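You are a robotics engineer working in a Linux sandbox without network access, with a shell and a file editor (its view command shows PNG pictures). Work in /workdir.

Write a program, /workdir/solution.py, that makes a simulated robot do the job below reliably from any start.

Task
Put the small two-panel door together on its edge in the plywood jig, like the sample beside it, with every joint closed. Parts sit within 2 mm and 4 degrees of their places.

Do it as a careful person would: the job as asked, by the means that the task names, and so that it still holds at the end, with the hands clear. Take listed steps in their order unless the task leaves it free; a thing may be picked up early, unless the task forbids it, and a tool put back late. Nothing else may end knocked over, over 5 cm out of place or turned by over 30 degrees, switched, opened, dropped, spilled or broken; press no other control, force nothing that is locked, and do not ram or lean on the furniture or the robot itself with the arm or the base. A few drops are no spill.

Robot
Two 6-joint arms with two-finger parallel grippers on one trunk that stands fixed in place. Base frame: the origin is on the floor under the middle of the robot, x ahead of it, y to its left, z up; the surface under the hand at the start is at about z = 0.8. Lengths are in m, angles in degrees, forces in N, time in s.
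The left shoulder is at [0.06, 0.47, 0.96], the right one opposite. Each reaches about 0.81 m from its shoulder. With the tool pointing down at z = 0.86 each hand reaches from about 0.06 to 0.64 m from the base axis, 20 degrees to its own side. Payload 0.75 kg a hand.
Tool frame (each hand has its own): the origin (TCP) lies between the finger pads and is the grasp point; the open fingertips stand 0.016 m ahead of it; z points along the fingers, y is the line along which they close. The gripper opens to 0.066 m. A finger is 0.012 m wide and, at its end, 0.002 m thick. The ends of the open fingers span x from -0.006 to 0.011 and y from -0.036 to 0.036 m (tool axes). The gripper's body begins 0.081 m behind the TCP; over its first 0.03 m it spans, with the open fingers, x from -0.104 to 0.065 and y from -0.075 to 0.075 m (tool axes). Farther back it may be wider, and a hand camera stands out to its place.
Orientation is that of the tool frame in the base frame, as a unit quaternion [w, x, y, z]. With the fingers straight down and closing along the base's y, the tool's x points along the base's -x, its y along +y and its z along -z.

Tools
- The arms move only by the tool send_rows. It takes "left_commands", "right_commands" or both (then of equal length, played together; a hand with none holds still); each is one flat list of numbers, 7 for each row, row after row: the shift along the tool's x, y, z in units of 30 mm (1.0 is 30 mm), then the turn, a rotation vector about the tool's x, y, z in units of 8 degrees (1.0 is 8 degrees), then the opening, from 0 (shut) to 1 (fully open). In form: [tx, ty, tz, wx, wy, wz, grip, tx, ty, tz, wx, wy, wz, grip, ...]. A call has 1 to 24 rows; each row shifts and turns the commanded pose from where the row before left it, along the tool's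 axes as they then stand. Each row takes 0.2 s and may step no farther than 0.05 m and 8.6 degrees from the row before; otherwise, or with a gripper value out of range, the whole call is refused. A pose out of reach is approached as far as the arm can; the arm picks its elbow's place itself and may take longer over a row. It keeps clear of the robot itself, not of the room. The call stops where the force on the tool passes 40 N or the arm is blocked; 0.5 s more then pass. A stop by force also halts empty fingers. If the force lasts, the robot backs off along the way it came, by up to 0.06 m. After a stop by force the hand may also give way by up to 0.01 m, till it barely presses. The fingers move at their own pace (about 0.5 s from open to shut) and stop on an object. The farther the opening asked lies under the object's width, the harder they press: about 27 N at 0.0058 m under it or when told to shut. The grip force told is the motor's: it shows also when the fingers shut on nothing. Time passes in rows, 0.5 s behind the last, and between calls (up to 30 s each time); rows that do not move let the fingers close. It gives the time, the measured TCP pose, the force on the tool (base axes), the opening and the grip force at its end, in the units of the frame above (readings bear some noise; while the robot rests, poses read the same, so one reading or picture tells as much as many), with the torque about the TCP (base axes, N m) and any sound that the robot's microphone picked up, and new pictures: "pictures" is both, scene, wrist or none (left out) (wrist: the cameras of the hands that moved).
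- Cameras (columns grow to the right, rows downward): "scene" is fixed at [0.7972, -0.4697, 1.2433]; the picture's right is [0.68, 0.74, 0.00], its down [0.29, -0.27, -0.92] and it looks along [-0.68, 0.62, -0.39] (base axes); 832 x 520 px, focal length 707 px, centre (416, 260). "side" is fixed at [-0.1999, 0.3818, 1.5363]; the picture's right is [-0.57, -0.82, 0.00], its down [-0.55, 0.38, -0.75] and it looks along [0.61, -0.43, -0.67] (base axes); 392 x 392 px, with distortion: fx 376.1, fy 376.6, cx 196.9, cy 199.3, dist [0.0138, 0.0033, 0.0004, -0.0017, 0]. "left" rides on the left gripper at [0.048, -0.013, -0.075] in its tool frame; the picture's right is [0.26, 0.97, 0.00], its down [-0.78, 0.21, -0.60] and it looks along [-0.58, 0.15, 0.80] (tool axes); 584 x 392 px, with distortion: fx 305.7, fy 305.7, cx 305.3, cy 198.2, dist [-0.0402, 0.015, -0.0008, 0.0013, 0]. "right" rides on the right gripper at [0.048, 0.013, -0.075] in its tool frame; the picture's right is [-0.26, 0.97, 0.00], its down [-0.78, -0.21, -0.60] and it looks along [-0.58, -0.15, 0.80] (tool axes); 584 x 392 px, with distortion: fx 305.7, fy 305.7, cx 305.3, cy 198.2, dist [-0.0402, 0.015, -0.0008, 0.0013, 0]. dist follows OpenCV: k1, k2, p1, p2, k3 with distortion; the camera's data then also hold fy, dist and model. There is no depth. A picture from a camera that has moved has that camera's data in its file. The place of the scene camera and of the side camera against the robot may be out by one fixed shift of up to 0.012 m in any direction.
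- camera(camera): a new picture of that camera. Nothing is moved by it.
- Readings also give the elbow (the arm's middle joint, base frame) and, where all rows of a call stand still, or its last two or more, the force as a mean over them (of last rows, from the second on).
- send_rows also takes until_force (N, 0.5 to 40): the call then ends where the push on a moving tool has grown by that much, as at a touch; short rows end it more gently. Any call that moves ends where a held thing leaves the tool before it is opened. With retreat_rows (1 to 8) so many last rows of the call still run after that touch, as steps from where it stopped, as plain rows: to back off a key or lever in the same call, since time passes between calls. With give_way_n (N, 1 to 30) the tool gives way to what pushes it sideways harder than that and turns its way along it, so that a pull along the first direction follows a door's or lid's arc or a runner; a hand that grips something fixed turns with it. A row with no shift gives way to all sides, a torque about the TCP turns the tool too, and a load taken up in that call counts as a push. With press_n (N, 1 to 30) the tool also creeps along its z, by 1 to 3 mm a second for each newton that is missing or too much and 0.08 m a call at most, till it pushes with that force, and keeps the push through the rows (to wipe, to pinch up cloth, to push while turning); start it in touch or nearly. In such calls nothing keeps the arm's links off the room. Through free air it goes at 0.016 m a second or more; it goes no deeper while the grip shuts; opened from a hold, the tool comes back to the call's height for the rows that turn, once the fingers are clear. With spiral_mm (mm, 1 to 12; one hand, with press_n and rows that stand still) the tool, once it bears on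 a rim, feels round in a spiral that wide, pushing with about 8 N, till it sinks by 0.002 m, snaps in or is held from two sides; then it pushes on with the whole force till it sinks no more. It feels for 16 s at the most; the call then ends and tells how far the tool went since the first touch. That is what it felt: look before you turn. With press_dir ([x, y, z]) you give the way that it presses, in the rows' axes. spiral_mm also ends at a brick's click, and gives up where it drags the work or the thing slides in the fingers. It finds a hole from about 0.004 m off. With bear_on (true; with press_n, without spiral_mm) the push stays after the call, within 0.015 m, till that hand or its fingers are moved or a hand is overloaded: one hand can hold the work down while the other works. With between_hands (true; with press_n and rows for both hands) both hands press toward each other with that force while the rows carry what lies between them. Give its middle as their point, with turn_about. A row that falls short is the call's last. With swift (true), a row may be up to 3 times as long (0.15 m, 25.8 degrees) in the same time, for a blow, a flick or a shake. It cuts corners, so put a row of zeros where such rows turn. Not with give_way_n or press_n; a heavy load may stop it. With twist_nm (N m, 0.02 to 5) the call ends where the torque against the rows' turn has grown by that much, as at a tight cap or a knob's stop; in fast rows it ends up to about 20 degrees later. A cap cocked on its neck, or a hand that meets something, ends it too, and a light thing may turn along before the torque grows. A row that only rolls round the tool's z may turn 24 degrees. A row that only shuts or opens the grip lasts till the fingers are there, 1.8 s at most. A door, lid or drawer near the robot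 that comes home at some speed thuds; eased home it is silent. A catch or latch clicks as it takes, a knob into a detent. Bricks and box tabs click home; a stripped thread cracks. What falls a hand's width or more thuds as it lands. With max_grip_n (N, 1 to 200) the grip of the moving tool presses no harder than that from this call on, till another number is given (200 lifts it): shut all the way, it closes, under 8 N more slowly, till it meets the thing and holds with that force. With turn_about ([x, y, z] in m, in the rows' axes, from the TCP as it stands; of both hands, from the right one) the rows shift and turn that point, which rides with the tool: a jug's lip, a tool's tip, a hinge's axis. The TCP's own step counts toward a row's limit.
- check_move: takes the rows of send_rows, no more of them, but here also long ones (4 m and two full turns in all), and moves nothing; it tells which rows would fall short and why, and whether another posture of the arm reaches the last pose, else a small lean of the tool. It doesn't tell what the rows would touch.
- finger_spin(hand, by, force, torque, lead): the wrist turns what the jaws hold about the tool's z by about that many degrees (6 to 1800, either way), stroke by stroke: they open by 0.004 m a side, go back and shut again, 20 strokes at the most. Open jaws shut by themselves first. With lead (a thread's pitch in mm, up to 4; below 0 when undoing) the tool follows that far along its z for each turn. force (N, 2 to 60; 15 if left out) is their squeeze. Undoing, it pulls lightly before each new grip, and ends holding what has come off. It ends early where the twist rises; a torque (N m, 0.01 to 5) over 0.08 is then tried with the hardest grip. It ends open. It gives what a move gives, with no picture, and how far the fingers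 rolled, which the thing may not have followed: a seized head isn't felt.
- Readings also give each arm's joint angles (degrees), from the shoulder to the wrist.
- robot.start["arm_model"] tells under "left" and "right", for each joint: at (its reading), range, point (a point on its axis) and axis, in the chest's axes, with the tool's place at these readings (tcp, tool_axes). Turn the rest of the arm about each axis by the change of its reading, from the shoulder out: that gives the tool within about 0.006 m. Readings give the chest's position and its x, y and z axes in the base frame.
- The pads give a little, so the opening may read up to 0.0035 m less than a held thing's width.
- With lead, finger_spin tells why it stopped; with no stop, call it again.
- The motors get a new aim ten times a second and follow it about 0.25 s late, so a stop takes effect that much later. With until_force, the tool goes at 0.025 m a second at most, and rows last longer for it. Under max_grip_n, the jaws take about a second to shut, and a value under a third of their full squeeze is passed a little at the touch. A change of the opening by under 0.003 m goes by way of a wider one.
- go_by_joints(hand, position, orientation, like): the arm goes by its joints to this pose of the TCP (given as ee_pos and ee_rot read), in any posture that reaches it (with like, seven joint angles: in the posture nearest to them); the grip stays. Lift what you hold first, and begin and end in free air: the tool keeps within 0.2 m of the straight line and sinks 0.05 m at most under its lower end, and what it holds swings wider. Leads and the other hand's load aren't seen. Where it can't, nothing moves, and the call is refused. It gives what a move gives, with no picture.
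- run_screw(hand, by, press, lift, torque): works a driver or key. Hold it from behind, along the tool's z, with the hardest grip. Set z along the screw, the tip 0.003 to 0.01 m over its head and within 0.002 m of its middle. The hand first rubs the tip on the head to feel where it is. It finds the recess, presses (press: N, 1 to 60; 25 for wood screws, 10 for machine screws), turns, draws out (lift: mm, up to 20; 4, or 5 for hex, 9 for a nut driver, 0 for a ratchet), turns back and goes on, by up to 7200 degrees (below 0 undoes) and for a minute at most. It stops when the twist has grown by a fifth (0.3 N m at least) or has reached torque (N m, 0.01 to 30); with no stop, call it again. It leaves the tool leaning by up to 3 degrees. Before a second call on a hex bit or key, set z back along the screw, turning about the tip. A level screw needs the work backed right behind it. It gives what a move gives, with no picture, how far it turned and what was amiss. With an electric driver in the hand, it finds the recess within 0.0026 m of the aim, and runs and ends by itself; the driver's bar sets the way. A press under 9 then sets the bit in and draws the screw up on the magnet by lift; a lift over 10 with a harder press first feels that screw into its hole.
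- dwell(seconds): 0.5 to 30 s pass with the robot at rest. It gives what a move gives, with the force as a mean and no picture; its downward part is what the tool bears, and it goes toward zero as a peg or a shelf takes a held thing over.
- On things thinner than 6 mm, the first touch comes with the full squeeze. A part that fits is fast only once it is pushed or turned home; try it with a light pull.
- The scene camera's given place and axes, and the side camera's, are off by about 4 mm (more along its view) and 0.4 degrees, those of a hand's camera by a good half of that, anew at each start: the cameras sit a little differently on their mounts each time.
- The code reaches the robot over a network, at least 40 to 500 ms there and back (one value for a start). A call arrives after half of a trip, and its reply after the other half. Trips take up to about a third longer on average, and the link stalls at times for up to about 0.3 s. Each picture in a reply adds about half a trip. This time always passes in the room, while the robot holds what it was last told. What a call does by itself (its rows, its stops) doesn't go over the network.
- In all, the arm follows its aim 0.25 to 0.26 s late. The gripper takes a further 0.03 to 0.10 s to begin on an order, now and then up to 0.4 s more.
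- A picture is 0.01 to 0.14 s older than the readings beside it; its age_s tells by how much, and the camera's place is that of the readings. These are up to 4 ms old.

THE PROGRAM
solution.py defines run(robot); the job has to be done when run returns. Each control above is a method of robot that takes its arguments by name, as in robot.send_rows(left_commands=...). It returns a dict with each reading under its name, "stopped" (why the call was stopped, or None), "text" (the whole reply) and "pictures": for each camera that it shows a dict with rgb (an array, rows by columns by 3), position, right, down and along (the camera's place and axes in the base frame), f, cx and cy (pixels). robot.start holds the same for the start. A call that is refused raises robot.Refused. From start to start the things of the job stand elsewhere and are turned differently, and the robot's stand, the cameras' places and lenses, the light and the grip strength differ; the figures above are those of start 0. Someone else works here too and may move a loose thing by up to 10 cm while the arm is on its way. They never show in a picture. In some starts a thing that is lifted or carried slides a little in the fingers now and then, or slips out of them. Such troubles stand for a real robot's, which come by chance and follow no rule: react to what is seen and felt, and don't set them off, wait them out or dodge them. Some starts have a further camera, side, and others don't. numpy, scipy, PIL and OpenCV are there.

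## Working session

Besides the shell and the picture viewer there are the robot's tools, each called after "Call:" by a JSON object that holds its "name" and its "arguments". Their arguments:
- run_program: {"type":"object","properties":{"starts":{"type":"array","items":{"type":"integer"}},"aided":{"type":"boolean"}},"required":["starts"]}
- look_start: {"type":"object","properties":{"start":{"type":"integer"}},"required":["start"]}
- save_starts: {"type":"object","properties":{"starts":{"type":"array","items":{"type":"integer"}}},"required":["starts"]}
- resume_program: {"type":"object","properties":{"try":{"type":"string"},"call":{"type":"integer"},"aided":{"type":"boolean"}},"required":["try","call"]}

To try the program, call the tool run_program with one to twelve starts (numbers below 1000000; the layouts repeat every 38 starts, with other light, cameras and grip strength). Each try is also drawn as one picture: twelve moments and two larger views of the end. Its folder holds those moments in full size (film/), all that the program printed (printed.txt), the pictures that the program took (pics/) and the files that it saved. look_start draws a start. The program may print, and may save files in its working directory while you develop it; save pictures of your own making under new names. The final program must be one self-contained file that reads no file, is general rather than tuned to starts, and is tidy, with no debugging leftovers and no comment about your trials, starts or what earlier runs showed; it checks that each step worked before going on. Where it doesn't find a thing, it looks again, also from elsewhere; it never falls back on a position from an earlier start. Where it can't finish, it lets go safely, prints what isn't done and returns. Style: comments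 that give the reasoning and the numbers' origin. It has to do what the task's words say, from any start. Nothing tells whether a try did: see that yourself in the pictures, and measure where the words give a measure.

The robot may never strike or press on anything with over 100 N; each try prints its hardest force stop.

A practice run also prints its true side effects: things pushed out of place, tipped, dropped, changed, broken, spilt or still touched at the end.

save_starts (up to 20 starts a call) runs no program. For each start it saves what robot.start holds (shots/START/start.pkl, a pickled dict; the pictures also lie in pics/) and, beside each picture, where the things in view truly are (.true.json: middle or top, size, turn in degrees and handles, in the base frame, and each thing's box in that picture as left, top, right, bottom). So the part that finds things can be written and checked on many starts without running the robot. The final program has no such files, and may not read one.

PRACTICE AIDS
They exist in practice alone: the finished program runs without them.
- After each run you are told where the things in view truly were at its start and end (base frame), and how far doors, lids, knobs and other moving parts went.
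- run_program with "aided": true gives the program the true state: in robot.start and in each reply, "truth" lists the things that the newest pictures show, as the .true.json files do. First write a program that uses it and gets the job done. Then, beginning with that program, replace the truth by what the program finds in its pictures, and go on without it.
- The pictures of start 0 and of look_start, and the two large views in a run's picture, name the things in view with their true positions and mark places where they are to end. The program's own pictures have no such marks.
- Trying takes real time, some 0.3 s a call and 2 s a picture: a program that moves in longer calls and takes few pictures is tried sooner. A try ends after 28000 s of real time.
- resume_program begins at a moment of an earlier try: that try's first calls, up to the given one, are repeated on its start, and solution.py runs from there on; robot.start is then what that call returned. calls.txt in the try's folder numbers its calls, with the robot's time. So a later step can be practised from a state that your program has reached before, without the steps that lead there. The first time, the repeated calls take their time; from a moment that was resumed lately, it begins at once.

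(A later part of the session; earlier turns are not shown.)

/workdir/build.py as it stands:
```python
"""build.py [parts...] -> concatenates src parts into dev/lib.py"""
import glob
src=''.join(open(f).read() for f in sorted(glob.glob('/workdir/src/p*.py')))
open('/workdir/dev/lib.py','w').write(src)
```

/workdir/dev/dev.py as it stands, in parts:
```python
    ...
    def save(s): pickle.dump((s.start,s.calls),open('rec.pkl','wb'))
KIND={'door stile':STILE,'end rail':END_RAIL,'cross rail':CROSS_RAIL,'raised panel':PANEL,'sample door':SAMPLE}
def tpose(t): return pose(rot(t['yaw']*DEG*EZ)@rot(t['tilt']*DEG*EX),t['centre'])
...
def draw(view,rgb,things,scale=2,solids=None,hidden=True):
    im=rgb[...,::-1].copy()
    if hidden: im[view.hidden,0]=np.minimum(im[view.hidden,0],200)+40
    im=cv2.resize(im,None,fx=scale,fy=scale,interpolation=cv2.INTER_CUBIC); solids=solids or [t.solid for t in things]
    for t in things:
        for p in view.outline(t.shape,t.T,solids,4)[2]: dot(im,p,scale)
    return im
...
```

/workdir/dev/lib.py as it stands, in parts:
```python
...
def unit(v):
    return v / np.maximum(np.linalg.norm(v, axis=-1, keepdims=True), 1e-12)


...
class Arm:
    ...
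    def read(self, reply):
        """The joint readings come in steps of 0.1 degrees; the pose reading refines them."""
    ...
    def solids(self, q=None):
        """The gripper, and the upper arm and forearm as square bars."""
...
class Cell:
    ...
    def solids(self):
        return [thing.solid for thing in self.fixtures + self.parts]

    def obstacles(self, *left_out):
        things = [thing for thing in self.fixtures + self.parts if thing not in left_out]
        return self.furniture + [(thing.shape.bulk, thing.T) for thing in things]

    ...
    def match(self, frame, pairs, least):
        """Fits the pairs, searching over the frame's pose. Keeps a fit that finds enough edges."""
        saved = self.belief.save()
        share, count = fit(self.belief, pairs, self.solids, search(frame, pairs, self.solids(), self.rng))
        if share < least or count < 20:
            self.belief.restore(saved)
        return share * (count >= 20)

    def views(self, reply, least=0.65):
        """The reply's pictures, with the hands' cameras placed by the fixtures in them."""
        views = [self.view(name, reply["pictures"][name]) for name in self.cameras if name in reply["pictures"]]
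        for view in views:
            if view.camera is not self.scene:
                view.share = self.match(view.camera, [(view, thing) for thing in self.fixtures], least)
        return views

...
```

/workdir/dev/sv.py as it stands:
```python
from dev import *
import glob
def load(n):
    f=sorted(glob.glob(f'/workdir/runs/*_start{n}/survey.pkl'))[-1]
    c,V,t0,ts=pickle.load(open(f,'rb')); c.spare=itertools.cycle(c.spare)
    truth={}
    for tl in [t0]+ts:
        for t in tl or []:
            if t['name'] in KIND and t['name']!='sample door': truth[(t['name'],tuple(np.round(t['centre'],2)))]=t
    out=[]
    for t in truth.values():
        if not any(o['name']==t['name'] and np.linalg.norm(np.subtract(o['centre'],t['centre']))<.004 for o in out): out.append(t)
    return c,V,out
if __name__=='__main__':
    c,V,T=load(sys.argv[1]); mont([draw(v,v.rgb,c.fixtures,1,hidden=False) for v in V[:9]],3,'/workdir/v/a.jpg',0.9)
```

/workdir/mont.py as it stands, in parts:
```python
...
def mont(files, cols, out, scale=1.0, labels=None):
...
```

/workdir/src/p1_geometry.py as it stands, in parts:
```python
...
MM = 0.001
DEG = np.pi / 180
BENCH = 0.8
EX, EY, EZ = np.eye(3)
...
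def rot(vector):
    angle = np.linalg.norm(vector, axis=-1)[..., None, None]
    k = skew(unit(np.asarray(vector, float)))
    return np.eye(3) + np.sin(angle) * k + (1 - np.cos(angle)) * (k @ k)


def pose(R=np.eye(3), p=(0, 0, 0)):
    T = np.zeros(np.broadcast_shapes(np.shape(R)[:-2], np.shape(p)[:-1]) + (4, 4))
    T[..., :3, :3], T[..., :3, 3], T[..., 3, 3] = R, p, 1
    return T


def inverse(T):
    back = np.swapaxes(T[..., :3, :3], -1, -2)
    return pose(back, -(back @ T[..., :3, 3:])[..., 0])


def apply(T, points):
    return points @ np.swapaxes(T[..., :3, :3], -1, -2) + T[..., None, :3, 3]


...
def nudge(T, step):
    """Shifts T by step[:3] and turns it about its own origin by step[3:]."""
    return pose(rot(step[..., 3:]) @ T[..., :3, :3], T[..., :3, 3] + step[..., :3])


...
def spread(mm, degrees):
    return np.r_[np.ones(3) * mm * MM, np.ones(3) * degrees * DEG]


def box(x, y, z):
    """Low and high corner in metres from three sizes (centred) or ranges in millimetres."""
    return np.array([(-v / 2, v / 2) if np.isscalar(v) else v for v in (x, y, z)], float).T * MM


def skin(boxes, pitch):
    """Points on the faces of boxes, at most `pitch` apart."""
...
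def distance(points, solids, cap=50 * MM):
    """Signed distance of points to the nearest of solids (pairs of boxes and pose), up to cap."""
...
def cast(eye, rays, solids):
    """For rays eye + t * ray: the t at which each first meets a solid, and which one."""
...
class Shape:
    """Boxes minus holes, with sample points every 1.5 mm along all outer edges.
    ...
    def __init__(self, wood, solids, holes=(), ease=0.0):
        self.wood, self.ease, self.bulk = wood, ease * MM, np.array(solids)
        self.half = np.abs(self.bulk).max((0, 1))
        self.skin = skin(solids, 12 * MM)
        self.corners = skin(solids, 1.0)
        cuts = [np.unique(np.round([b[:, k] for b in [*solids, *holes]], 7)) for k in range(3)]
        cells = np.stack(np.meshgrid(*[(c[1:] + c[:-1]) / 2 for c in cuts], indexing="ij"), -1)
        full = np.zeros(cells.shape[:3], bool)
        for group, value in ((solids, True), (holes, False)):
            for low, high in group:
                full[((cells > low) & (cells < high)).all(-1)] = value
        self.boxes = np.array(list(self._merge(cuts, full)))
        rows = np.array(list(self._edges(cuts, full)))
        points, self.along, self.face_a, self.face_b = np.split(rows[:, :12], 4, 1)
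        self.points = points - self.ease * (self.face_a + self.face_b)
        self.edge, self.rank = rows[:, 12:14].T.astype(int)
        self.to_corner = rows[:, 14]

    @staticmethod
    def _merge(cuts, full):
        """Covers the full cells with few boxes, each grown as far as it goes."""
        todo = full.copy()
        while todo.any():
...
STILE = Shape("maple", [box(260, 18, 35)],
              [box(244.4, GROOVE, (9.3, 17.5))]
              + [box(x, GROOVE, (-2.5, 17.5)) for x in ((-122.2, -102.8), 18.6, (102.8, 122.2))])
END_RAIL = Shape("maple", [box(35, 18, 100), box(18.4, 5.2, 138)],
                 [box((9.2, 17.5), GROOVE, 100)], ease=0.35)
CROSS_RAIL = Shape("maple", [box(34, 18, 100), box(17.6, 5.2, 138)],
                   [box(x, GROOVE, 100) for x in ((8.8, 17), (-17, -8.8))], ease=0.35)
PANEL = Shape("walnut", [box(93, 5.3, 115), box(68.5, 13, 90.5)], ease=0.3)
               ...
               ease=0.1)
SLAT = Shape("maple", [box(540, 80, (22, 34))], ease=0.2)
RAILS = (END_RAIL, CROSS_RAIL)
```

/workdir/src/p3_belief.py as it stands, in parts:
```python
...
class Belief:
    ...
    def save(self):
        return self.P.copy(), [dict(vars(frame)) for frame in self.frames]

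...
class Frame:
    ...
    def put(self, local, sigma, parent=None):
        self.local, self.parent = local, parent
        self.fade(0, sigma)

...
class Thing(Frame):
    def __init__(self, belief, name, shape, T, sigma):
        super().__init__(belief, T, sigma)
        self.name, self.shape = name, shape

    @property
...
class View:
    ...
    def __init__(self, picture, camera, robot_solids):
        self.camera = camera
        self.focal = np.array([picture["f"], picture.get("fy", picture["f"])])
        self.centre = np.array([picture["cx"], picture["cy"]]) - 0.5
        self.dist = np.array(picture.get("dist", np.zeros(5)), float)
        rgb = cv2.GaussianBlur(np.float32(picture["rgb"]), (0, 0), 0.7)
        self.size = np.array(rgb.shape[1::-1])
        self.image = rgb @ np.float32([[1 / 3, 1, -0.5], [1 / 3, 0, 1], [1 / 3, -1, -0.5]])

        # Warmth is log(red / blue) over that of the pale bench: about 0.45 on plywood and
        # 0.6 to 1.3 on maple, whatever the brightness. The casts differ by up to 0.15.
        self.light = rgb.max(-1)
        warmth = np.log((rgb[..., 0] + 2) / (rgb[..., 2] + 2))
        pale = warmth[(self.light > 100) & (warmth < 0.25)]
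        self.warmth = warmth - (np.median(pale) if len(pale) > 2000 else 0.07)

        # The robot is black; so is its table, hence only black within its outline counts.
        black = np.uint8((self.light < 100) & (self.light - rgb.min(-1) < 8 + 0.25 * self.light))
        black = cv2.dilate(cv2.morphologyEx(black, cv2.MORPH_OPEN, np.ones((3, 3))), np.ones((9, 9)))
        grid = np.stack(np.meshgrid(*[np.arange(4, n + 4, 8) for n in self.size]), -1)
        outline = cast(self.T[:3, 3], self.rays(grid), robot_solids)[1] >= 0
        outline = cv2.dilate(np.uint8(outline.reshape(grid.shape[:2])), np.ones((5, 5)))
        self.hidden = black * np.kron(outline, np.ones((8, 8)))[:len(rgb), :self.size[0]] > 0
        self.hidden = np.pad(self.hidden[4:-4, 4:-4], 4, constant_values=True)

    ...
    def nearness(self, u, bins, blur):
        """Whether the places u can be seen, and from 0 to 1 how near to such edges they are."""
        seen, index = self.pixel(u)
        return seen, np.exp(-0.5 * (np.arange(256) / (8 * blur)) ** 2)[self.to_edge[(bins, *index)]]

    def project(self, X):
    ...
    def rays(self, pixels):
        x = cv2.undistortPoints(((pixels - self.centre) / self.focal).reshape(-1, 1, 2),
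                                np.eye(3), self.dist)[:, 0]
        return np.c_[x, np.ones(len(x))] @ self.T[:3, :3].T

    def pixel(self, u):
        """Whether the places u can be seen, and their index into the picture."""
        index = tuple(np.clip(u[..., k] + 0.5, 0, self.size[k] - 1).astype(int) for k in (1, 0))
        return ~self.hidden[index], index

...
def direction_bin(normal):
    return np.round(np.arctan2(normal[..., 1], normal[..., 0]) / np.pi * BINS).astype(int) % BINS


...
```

View /workdir/v/a.jpg

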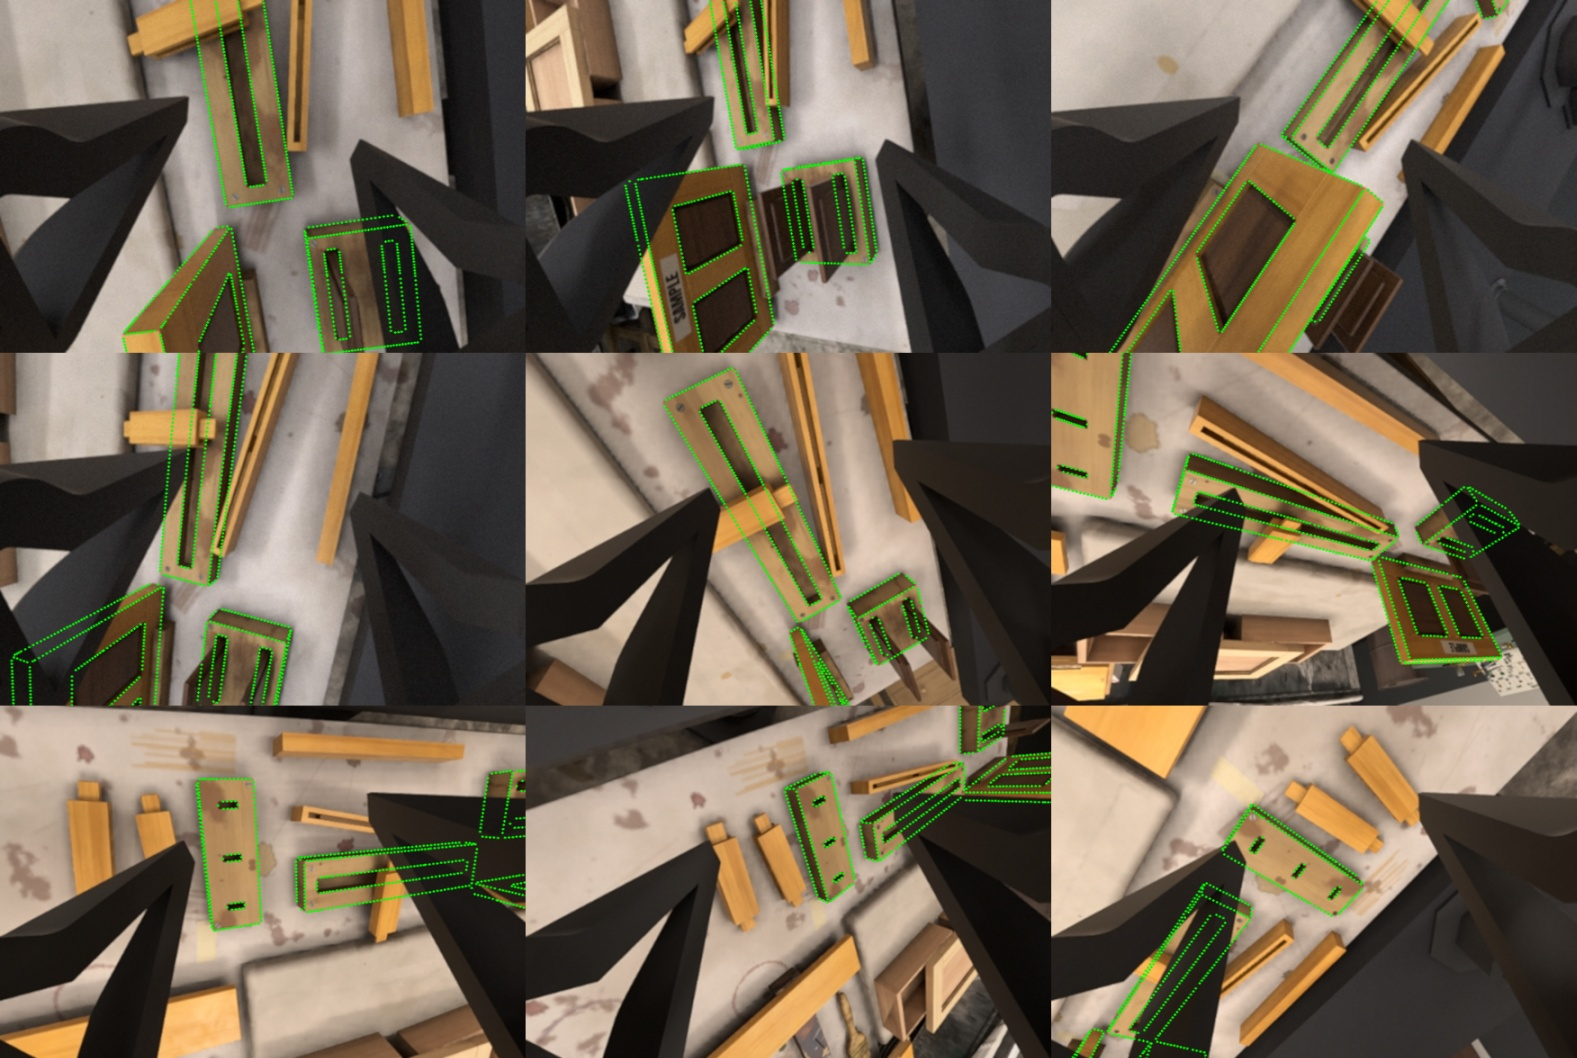

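```bash
cd /workdir && cat > src/p7_detect.py <<'E'


# --------------------------------------------------------------------------------------
# Finding loose parts in whatever pose they lie
# --------------------------------------------------------------------------------------

VOXEL = 4 * MM


def colour_odds(view, wood):
    """For each pixel, the log odds that it shows this wood. Maple is warmer than plywood."""
    if wood == "maple":
        odds = (view.warmth - 0.62) * 8
    else:
        odds = np.minimum((view.warmth - 0.2) * 8, (0.6 * view.bench_light - view.light) / 15)
    return cv2.dilate(np.clip(odds, -2, 0.5), np.ones((3, 3)))


class Evidence:
    """What a set of views says about the places that known things neither fill nor hide."""

    def __init__(self, cell, views, wood):
        self.views, solids = views, cell.solids()
        self.depths = []
        for view in views:
            grid = np.stack(np.meshgrid(*[np.arange(1.5, n + 2, 4) for n in view.size]), -1)
            self.depths.append(cast(view.T[:3, 3], view.rays(grid), solids)[0].reshape(grid.shape[:2]))
        # The hull: voxels that have the wood's colour from every side.
        self.low = np.array([0.17, cell.fixtures[0].T[1, 3] - 0.56, BENCH - VOXEL / 2])
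        self.hull = np.full((130, 240, 38), -4, np.float32)
        k = np.argwhere(self.hull[1:-1, 1:-1, 1:-1]) + 1
        odds = np.zeros(len(k))
        for n, view in enumerate(views):
            X = self.low + k * VOXEL
            seen, index = self.sight(n, X, view.project(X))
            odds += seen * colour_odds(view, wood)[index]
            k, odds = k[odds > -1.9 - 0.5 * n], odds[odds > -1.9 - 0.5 * n]
        free = distance(self.low + k * VOXEL, solids + cell.furniture[:2], VOXEL) > -MM
        self.hull[tuple(k[free].T)] = odds[free]

    def sight(self, n, X, u):
        view = self.views[n]
        seen, index = view.pixel(u)
        ahead = X @ view.T[:3, 2] - view.T[:3, 3] @ view.T[:3, 2]
        return seen & (ahead > 0.03) & (ahead < self.depths[n][index[0] // 4, index[1] // 4] + 3 * MM), index

    def filled(self, shape, T):
        """How far the shape at the poses T lies within the hull: 0 for wholly, else below."""
        inner = skin(shape.bulk + [[2 * MM], [-2 * MM]], 30 * MM)
        k = np.clip((apply(T, inner) - self.low) / VOXEL + 0.5, 0, np.subtract(self.hull.shape, 1)).astype(int)
        return np.clip(self.hull[k[..., 0], k[..., 1], k[..., 2]] - 0.8, -3, 0).mean(-1)

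    def edges(self, shape, T, blur):
        """How much nearer to like-running edges than by chance the shape's outline lies."""
        points, along, faces = shape.frame
        X, score = apply(T, points), np.zeros(len(T))
        ahead = X + along @ np.swapaxes(T[:, :3, :3], 1, 2) * MM
        for n, view in enumerate(self.views):
            if not view.pixel(view.project(X[::20]))[0].any():
                continue
            eye = apply(inverse(T), view.T[None, :3, 3])
            facing = [eye[:, 0] @ face.T > (points * face).sum(1) for face in faces]
            u = view.project(X)
            near = view.nearness(u, direction_bin((view.project(ahead) - u)[..., ::-1] * [1, -1]), blur)[1]
            # Edges between two lit faces of the same wood are faint, so they count half.
            weight = (facing[0] ^ facing[1]) + 0.5 * (facing[0] & facing[1])
            score += (self.sight(n, X, u)[0] * weight * (near - 0.3)).sum(1)
        return score / len(points)

    def candidates(self, shape, rng):
        """Random poses in the hull, improved by annealing; the best of each cluster."""
        k = np.argwhere(self.hull > 0.9)
        if not len(k):
            return []
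        # Parts lie on a face, or lean; any other pose is reached from those.
        count = 30000
        faces = Rotation.create_group("O").as_matrix()[rng.integers(24, size=count)]
        lean = rng.uniform(0, 50 * DEG, (count, 1)) * (rng.random((count, 1)) < 0.5)
        T = pose(rot(rng.uniform(0, 2 * np.pi, (count, 1)) * EZ) @ rot(lean * EX) @ faces,
                 self.low + (k[rng.integers(len(k), size=count)] + rng.uniform(-0.5, 0.5, (count, 3))) * VOXEL)
        sunk = apply(T, shape.corners)[..., 2].min(1) - BENCH
        T[:, 2, 3] -= np.where(sunk < 12 * MM, sunk, 0)
        T = T[np.argsort(-self.filled(shape, T))[:1500]]

        def worth(T, blur):
            return self.edges(shape, T, blur) + 1.5 * self.filled(shape, T)

        turn = 1 / np.sqrt((shape.half ** 2).sum() - shape.half ** 2)
        for keep, size, blur in ((300, 5, 5), (150, 4, 4), (80, 3, 3), (40, 2, 2.2), (16, 1.2, 1.6)):
            score = worth(T, blur)
            best = spaced(T, score, shape, keep, 2.5 * size * MM)
            T, score = T[best], score[best]
            for _ in range(5):
                # Steps along and about the part's own axes, a few of them at a time.
                steps = rng.normal(size=(400 // keep + 1, len(T), 6)) * np.r_[1, 1, 1, turn] * size * MM
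                steps *= rng.random(steps.shape) < 0.45
                tries = np.r_[T[None], T @ nudge(np.eye(4), steps)]
                scores = np.r_[score, worth(tries[1:].reshape(-1, 4, 4), blur)].reshape(-1, len(T))
                T, score = tries[scores.argmax(0), np.arange(len(T))], scores.max(0)
        return T[spaced(T, score, shape, 8, 8 * MM)]


def spaced(T, score, shape, count, apart):
    """The best poses that differ by more than `apart`, and crowd no place with all of them."""
    axes = T[:, :3, :3] * np.sqrt(shape.half)
    marks = np.c_[T[:, :3, 3], (axes @ np.swapaxes(axes, 1, 2)).reshape(-1, 9)]
    score, chosen = score.copy(), []
    while len(chosen) < count and np.isfinite(score.max()):
        chosen.append(score.argmax())
        score[np.linalg.norm(marks - marks[chosen[-1]], axis=1) < apart] = -np.inf
        score[np.linalg.norm(marks[:, :3] - marks[chosen[-1], :3], axis=1) < 40 * MM] -= 2 / count
    return chosen


def find_parts(cell, views, wanted):
    """Finds the wanted parts in the views, which are then no longer wanted."""
    for shape in [STILE, RAIL, PANEL] * 3:
        todo = [part for part in wanted if part.blank is shape]
        if not todo:
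            continue
        evidence = Evidence(cell, views, shape.wood)
        for T in evidence.candidates(shape, cell.rng):
            if not todo or distance(apply(T, shape.skin), cell.obstacles()).min() < -4 * MM:
                continue
            part = todo[0]
            part.put(T, spread(2, 2))
            part.shape, part.grooves = shape, np.zeros(2)
            cell.parts.append(part)
            share = cell.match(part, [(view, part) for view in views], 0.7)
            trace("candidate", part.name, share, part.T[:3, 3] * 1000, evidence.edges(shape, part.T[None], 1.6), evidence.filled(shape, part.T[None]))
            if share < 0.7:
                cell.parts.remove(part)
            else:
                wanted.remove(todo.pop(0))
E
python - <<'E'
s=open('/workdir/src/p1_geometry.py').read()
s=s.replace('''        self.to_corner = rows[:, 14]
''','''        self.to_corner = rows[:, 14]
        # A few points on every edge, for trying many poses at once.
        count = np.bincount(self.edge)[self.edge]
        few = (self.rank % 16 == 8) | ((self.rank == 0) & (count >= 8) & (count <= 18))
        self.frame = self.points[few], self.along[few], (self.face_a[few], self.face_b[few])
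''')
s=s.replace('''RAILS = (END_RAIL, CROSS_RAIL)
''','''# Until it is seen where their grooves are, parts are fitted without them.
STILE_BLANK = Shape("maple", STILE.bulk)
RAIL_BLANK = Shape("maple", (END_RAIL.bulk + CROSS_RAIL.bulk) / 2, ease=0.35)


def trace(*words):
    pass
''')
s=s.replace('''SLAT = Shape("maple", [box(540, 80, (22, 34))], ease=0.2)
''','')
open('/workdir/src/p1_geometry.py','w').write(s)
s=open('/workdir/src/p7_detect.py').read()
s=s.replace("[STILE, RAIL, PANEL]","[STILE_BLANK, RAIL_BLANK, PANEL]")
open('/workdir/src/p7_detect.py','w').write(s)
s=open('/workdir/src/p3_belief.py').read()
s=s.replace('''        pale = warmth[(self.light > 100) & (warmth < 0.25)]
        self.warmth = warmth - (np.median(pale) if len(pale) > 2000 else 0.07)
''','''        pale = (self.light > 100) & (warmth < 0.25)
        tint, self.bench_light = [np.median(v[pale]) if pale.sum() > 2000 else usual
                                  for v, usual in ((warmth, 0.07), (self.light, 170))]
        self.warmth = warmth - tint
''')
s=s.replace('''        self.name, self.shape = name, shape
''','''        self.name, self.shape, self.blank = name, shape, shape
''')
open('/workdir/src/p3_belief.py','w').write(s)
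E
python build.py; cd dev; cat > t9.py <<'E'
import os; os.environ['OPENBLAS_NUM_THREADS']='1'
from sv import *
if '-v' in sys.argv: lib.trace=print
def axis_err(p,t):
    T=p.T; tilt=np.degrees(np.arccos(np.clip(T[2,2],-1,1))); return min(abs(tilt-t['tilt']),abs(180-tilt-t['tilt']))
for n in [a for a in sys.argv[1:] if a!='-v']:
    c,V,truth=load(n); t0=time.process_time()
    for v in V: v.bench_light=170
    mk=lambda name,s:Thing(c.belief,name,s,np.eye(4),spread(0,0))
    for y in(-.028,.028):
        p=mk('panel',PANEL); p.put(c.fixtures[1].T@pose(p=[0,y,.0615]),spread(1.5,1.5)); c.parts.append(p)
    ps=[round(c.match(p,[(v,p) for v in V],.6),2) for p in c.parts]
    wanted=[mk('stile',STILE_BLANK) for _ in range(2)]+[mk('rail',RAIL_BLANK) for _ in range(3)]
    find_parts(c,V,wanted)
    tj=[t for t in truth if 'panel' in t['name']]; off=np.r_[c.fixtures[0].T[:2,3]-[np.mean([t['centre'][0] for t in tj])+.09,tj[0]['centre'][1]-.25],0]
    out=[]
    for t in truth:
        ps_=[p for p in c.parts if p.name in t['name']]; p=min(ps_,key=lambda p:np.linalg.norm(p.T[:3,3]-off-t['centre']))
        out.append('%s %.1f/%.0f'%(t['name'][:1],np.linalg.norm(p.T[:3,3]-off-t['centre'])*1e3,axis_err(p,t)))
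    print(n,'missing',len(wanted),'panels',np.array(ps),' '.join(out),'cpu %.1f'%(time.process_time()-t0),flush=True)
    mont([draw(v,v.rgb,c.parts,1,c.solids(),hidden=False) for v in V[1:]],3,f'/workdir/v/det{n}.jpg',0.8)
E
timeout 500 python t9.py 2 5 -v
```

```text
candidate stile 0.9672678856264659 [ 331.33 -150.35  817.63] [2.69] [-0.17]
candidate stile 0.9641971321054782 [ 233.17 -169.75  817.69] [2.49] [-0.08]
candidate rail 0.8657448497288489 [ 431.93 -152.13  837.13] [1.67] [0.]
candidate rail 0.918258390291383 [ 336.55 -501.66  809.42] [1.13] [-0.02]
candidate rail 0.9089033156204765 [ 350.41 -435.23  809.23] [1.15] [-0.]
2 missing 0 panels [0.79 0.78] d 0.8/0 e 1.7/0 e 0.2/0 c 1.6/0 r 1.2/0 r 1.4/1 d 1.1/1 cpu 3.7
candidate stile 0.8698576255862296 [309.44  50.05 818.17] [2.36] [-0.19]
candidate stile 0.9127783512510759 [240.06 -56.25 817.49] [2.29] [-0.29]
candidate rail 0.8619695332676965 [303.22  58.51 858.08] [2.2] [0.]
candidate rail 0.9658521378064192 [ 314.39 -330.28  809.27] [1.56] [-0.03]
candidate rail 0.9189299123933984 [ 405.68 -285.63  809.13] [1.36] [-0.11]
5 missing 0 panels [0.81 0.8 ] d 0.4/1 e 0.5/0 e 0.9/0 c 1.0/0 r 0.7/0 r 1.0/1 d 0.8/0 cpu 3.6
```

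```bash
cd /workdir/dev; (timeout 500 python t9.py 0 1 3 4 7 -v > /tmp/a.txt &  timeout 500 python t9.py 9 11 21 22 37 -v > /tmp/b.txt; wait); cat /tmp/a.txt /tmp/b.txt | awk '/missing/{print;next} {if ($3<0.85) print "   " $0}' | cut -c1-150
```

```text
   candidate rail 0.8349517554490439 [469.74 -95.79 869.06] [1.68] [-0.15]
0 missing 0 panels [0.79 0.78] d 0.8/0 e 0.2/0 e 0.4/0 c 0.5/0 r 0.6/0 r 0.8/0 d 0.8/0 cpu 3.8
1 missing 0 panels [0.79 0.76] d 0.6/0 e 0.9/0 e 0.4/0 c 0.3/0 r 0.6/0 r 0.7/0 d 0.5/1 cpu 3.8
   candidate rail 0.8097077723320492 [ 239.01 -400.36  809.79] [0.85] [-0.24]
3 missing 0 panels [0.76 0.79] d 1.2/0 e 1.1/0 e 1.9/0 c 1.4/0 r 1.6/1 r 1.5/0 d 0.9/0 cpu 3.5
4 missing 0 panels [0.81 0.84] d 0.9/0 e 0.6/0 e 0.6/0 c 0.8/0 r 0.6/0 r 0.4/1 d 0.6/0 cpu 3.8
7 missing 0 panels [0.79 0.74] d 1.0/0 e 2.2/0 e 1.6/0 c 1.5/0 r 1.7/1 r 1.6/0 d 1.4/0 cpu 3.6
9 missing 0 panels [0.76 0.78] d 0.7/0 e 1.1/0 e 1.2/0 c 0.7/0 r 0.5/0 r 0.9/1 d 0.6/1 cpu 3.8
11 missing 0 panels [0.74 0.75] d 0.8/0 e 0.4/0 e 1.2/0 c 0.6/0 r 1.1/0 r 1.6/0 d 0.5/0 cpu 3.8
21 missing 0 panels [0.71 0.87] d 0.8/0 e 0.4/0 e 0.5/0 c 0.6/0 r 1.5/1 r 1.2/1 d 1.0/1 cpu 3.6
22 missing 0 panels [0.84 0.84] d 0.6/0 e 0.6/0 e 0.5/0 c 0.2/0 r 0.8/1 r 1.0/1 d 0.6/0 cpu 3.8
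37 missing 0 panels [0.7  0.69] d 0.7/0 e 0.4/0 e 0.4/1 c 0.6/0 r 1.0/0 r 0.5/1 d 0.7/0 cpu 3.6
```

```bash
cd /workdir && cat >> src/p7_detect.py <<'E'


def weigh_grooves(cell, part, views):
    """Adds to the log odds of a groove in each of the part's two narrow sides: it shows dark."""
    across, along = (2, 0) if part.blank is STILE_BLANK else (0, 2)
    half, T = part.shape.bulk[0, 1], part.T
    for (n, side), view in itertools.product(enumerate((1, -1)), views):
        local = np.zeros((3, 15, 3))
        local[..., across], local[..., along] = side * (half[across] + 0.2 * MM), np.linspace(-0.85, 0.85, 15) * half[along]
        local[..., 1] = np.array([[0], [6], [-6]]) * MM
        X, eye = apply(T, local), view.T[:3, 3]
        u = view.project(X)
        seen = view.pixel(u)[0] & (cast(eye, X.reshape(-1, 3) - eye, cell.solids())[0] > 1).reshape(3, -1)
        seen = seen.all(0) & ((X[0] - eye) @ view.T[:3, 2] > 0.03)
        if seen.sum() < 4:
            continue
        along_groove = unit(u[0, -1] - u[0, 0])
        width = np.abs((u[1] - u[2]) @ [along_groove[1], -along_groove[0]])[seen].mean() / 2
        light = cv2.remap(view.light, np.float32(u), None, cv2.INTER_LINEAR)[:, seen]
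        ratio = np.median(light[0] / (light[1:].min(0) + 1))
        trace("groove", part, side, view.name, width, ratio, seen.sum(), unit(eye - X[0, 7]) @ T[:3, across] * side)
E
python build.py; cd dev; cat > t10.py <<'E'
import os; os.environ['OPENBLAS_NUM_THREADS']='1'
from sv import *
rows=[]
for n in sys.argv[1:]:
    c,V,truth=load(n)
    for v in V: v.bench_light=170
    mk=lambda name,s:Thing(c.belief,name,s,np.eye(4),spread(0,0))
    for y in(-.028,.028):
        p=mk('panel',PANEL); p.put(c.fixtures[1].T@pose(p=[0,y,.0615]),spread(1.5,1.5)); c.parts.append(p)
    ps=[round(c.match(p,[(v,p) for v in V],.6),2) for p in c.parts]
    wanted=[mk('stile',STILE_BLANK) for _ in range(2)]+[mk('rail',RAIL_BLANK) for _ in range(3)]
    lib.trace=lambda *a:0; find_parts(c,V,wanted)
    tj=[t for t in truth if 'panel' in t['name']]; off=np.r_[c.fixtures[0].T[:2,3]-[np.mean([t['centre'][0] for t in tj])+.09,tj[0]['centre'][1]-.25],0]
    for p in c.parts[2:]:
        t=min(truth,key=lambda t:np.linalg.norm(p.T[:3,3]-off-t['centre'])); G=tpose(t)
        def tr_(tag,part,side,name,width,ratio,cnt,facing):
            has=(p.T[:3,2]@G[:3,2]*side>0) if p.name=='stile' else (t['name']=='cross rail' or p.T[:3,0]@G[:3,0]*side>0)
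            rows.append((int(n),c.parts.index(p),side,has,name=='scene',width,ratio,cnt,facing))
        lib.trace=tr_; weigh_grooves(c,p,V); p.truth=t
    for v in V: v.__dict__.pop('to_edge',None)
    c.spare=[next(c.spare) for _ in range(16)]; pickle.dump((c,V,off),open(f'/tmp/found{n}.pkl','wb'))
np.save(f'/tmp/g{sys.argv[1]}.npy',np.array(rows,float))
E
(timeout 500 python t10.py 0 1 2 3 4 5 & timeout 500 python t10.py 7 9 11 21 22 37; wait); python - <<'E'
import numpy as np; np.set_printoptions(precision=2,suppress=True,linewidth=200)
R=np.r_[np.load('/tmp/g0.npy'),np.load('/tmp/g7.npy')]
for lo,hi in((0,1),(1,1.5),(1.5,2),(2,2.5),(2.5,3.5),(3.5,5),(5,20)):
    for has in(0,1):
        r=R[(R[:,5]>lo)&(R[:,5]<=hi)&(R[:,3]==has)][:,6]
        if len(r): print(lo,hi,has,len(r),np.percentile(r,[0,5,25,50,75,95,100]))
for n in np.unique(R[:,0]):
    print(int(n),[[int(((R[:,0]==n)&(R[:,1]==k)&(R[:,2]==s)&(R[:,5]>2)).sum()) for s in(1,-1)] for k in range(2,7)])
print(R[(R[:,5]>2)&(np.where(R[:,3]==1,R[:,6]>.85,R[:,6]<.92))])
E
```

```text
0 1 0 11 [0.98 1.   1.03 1.05 1.06 1.16 1.22]
0 1 1 24 [0.98 1.01 1.02 1.05 1.1  1.13 1.16]
1 1.5 0 7 [0.73 0.8  0.98 1.01 1.04 1.05 1.05]
1 1.5 1 6 [0.96 0.97 0.98 1.01 1.04 1.07 1.07]
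1.5 2 0 8 [0.7  0.82 1.05 1.08 1.13 1.18 1.2 ]
1.5 2 1 11 [0.85 0.85 0.87 0.98 1.   1.13 1.18]
2 2.5 0 12 [0.85 0.85 0.88 1.06 1.08 1.12 1.13]
2 2.5 1 14 [0.48 0.49 0.55 0.65 0.85 1.06 1.06]
2.5 3.5 0 28 [0.98 1.   1.06 1.08 1.11 1.14 1.18]
2.5 3.5 1 31 [0.37 0.44 0.59 0.71 0.77 0.91 0.94]
3.5 5 0 35 [1.03 1.04 1.05 1.07 1.1  1.14 1.2 ]
3.5 5 1 65 [0.25 0.3  0.47 0.55 0.64 0.77 1.51]
5 20 0 60 [1.   1.03 1.04 1.05 1.07 1.1  1.13]
5 20 1 70 [0.28 0.34 0.46 0.51 0.57 0.63 0.7 ]
0 [[10, 0], [0, 6], [1, 3], [5, 0], [4, 2]]
1 [[10, 0], [8, 0], [1, 1], [2, 1], [2, 2]]
2 [[10, 0], [9, 0], [3, 4], [0, 1], [0, 1]]
3 [[9, 0], [0, 9], [3, 0], [2, 1], [0, 1]]
4 [[0, 9], [0, 9], [1, 0], [2, 0], [0, 2]]
5 [[10, 0], [8, 0], [1, 4], [1, 2], [2, 0]]
7 [[9, 0], [0, 8], [1, 1], [4, 0], [1, 0]]
9 [[0, 10], [10, 0], [0, 3], [0, 1], [3, 1]]
11 [[9, 0], [0, 9], [1, 2], [0, 5], [2, 0]]
21 [[0, 8], [8, 0], [3, 2], [0, 1], [1, 3]]
22 [[8, 0], [0, 9], [2, 0], [0, 2], [0, 1]]
37 [[9, 0], [9, 0], [4, 0], [1, 0], [2, 0]]
[[ 0.    4.   -1.    0.    0.    2.1   0.85 12.    0.39]
 [ 0.    4.   -1.    0.    0.    2.03  0.88 13.    0.38]
 [ 0.    6.    1.    1.    0.    4.35  1.51 12.    0.57]
 [ 0.    6.    1.    1.    0.    2.47  0.93 11.    0.31]
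 [ 1.    5.   -1.    1.    0.    2.26  1.05 12.    0.28]
 [ 4.    4.    1.    1.    0.    2.76  0.91  9.    0.43]
 [ 9.    4.   -1.    1.    0.    2.05  1.06 12.    0.36]
 [ 9.    6.   -1.    1.    1.    2.69  0.94 15.    0.2 ]
 [11.    4.   -1.    0.    0.    2.33  0.86  4.    0.38]
 [11.    4.   -1.    0.    0.    2.25  0.88  8.    0.36]
 [11.    6.    1.    1.    0.    2.94  0.86 14.    0.42]
 [21.    4.   -1.    1.    0.    2.52  0.91 12.    0.41]]
```

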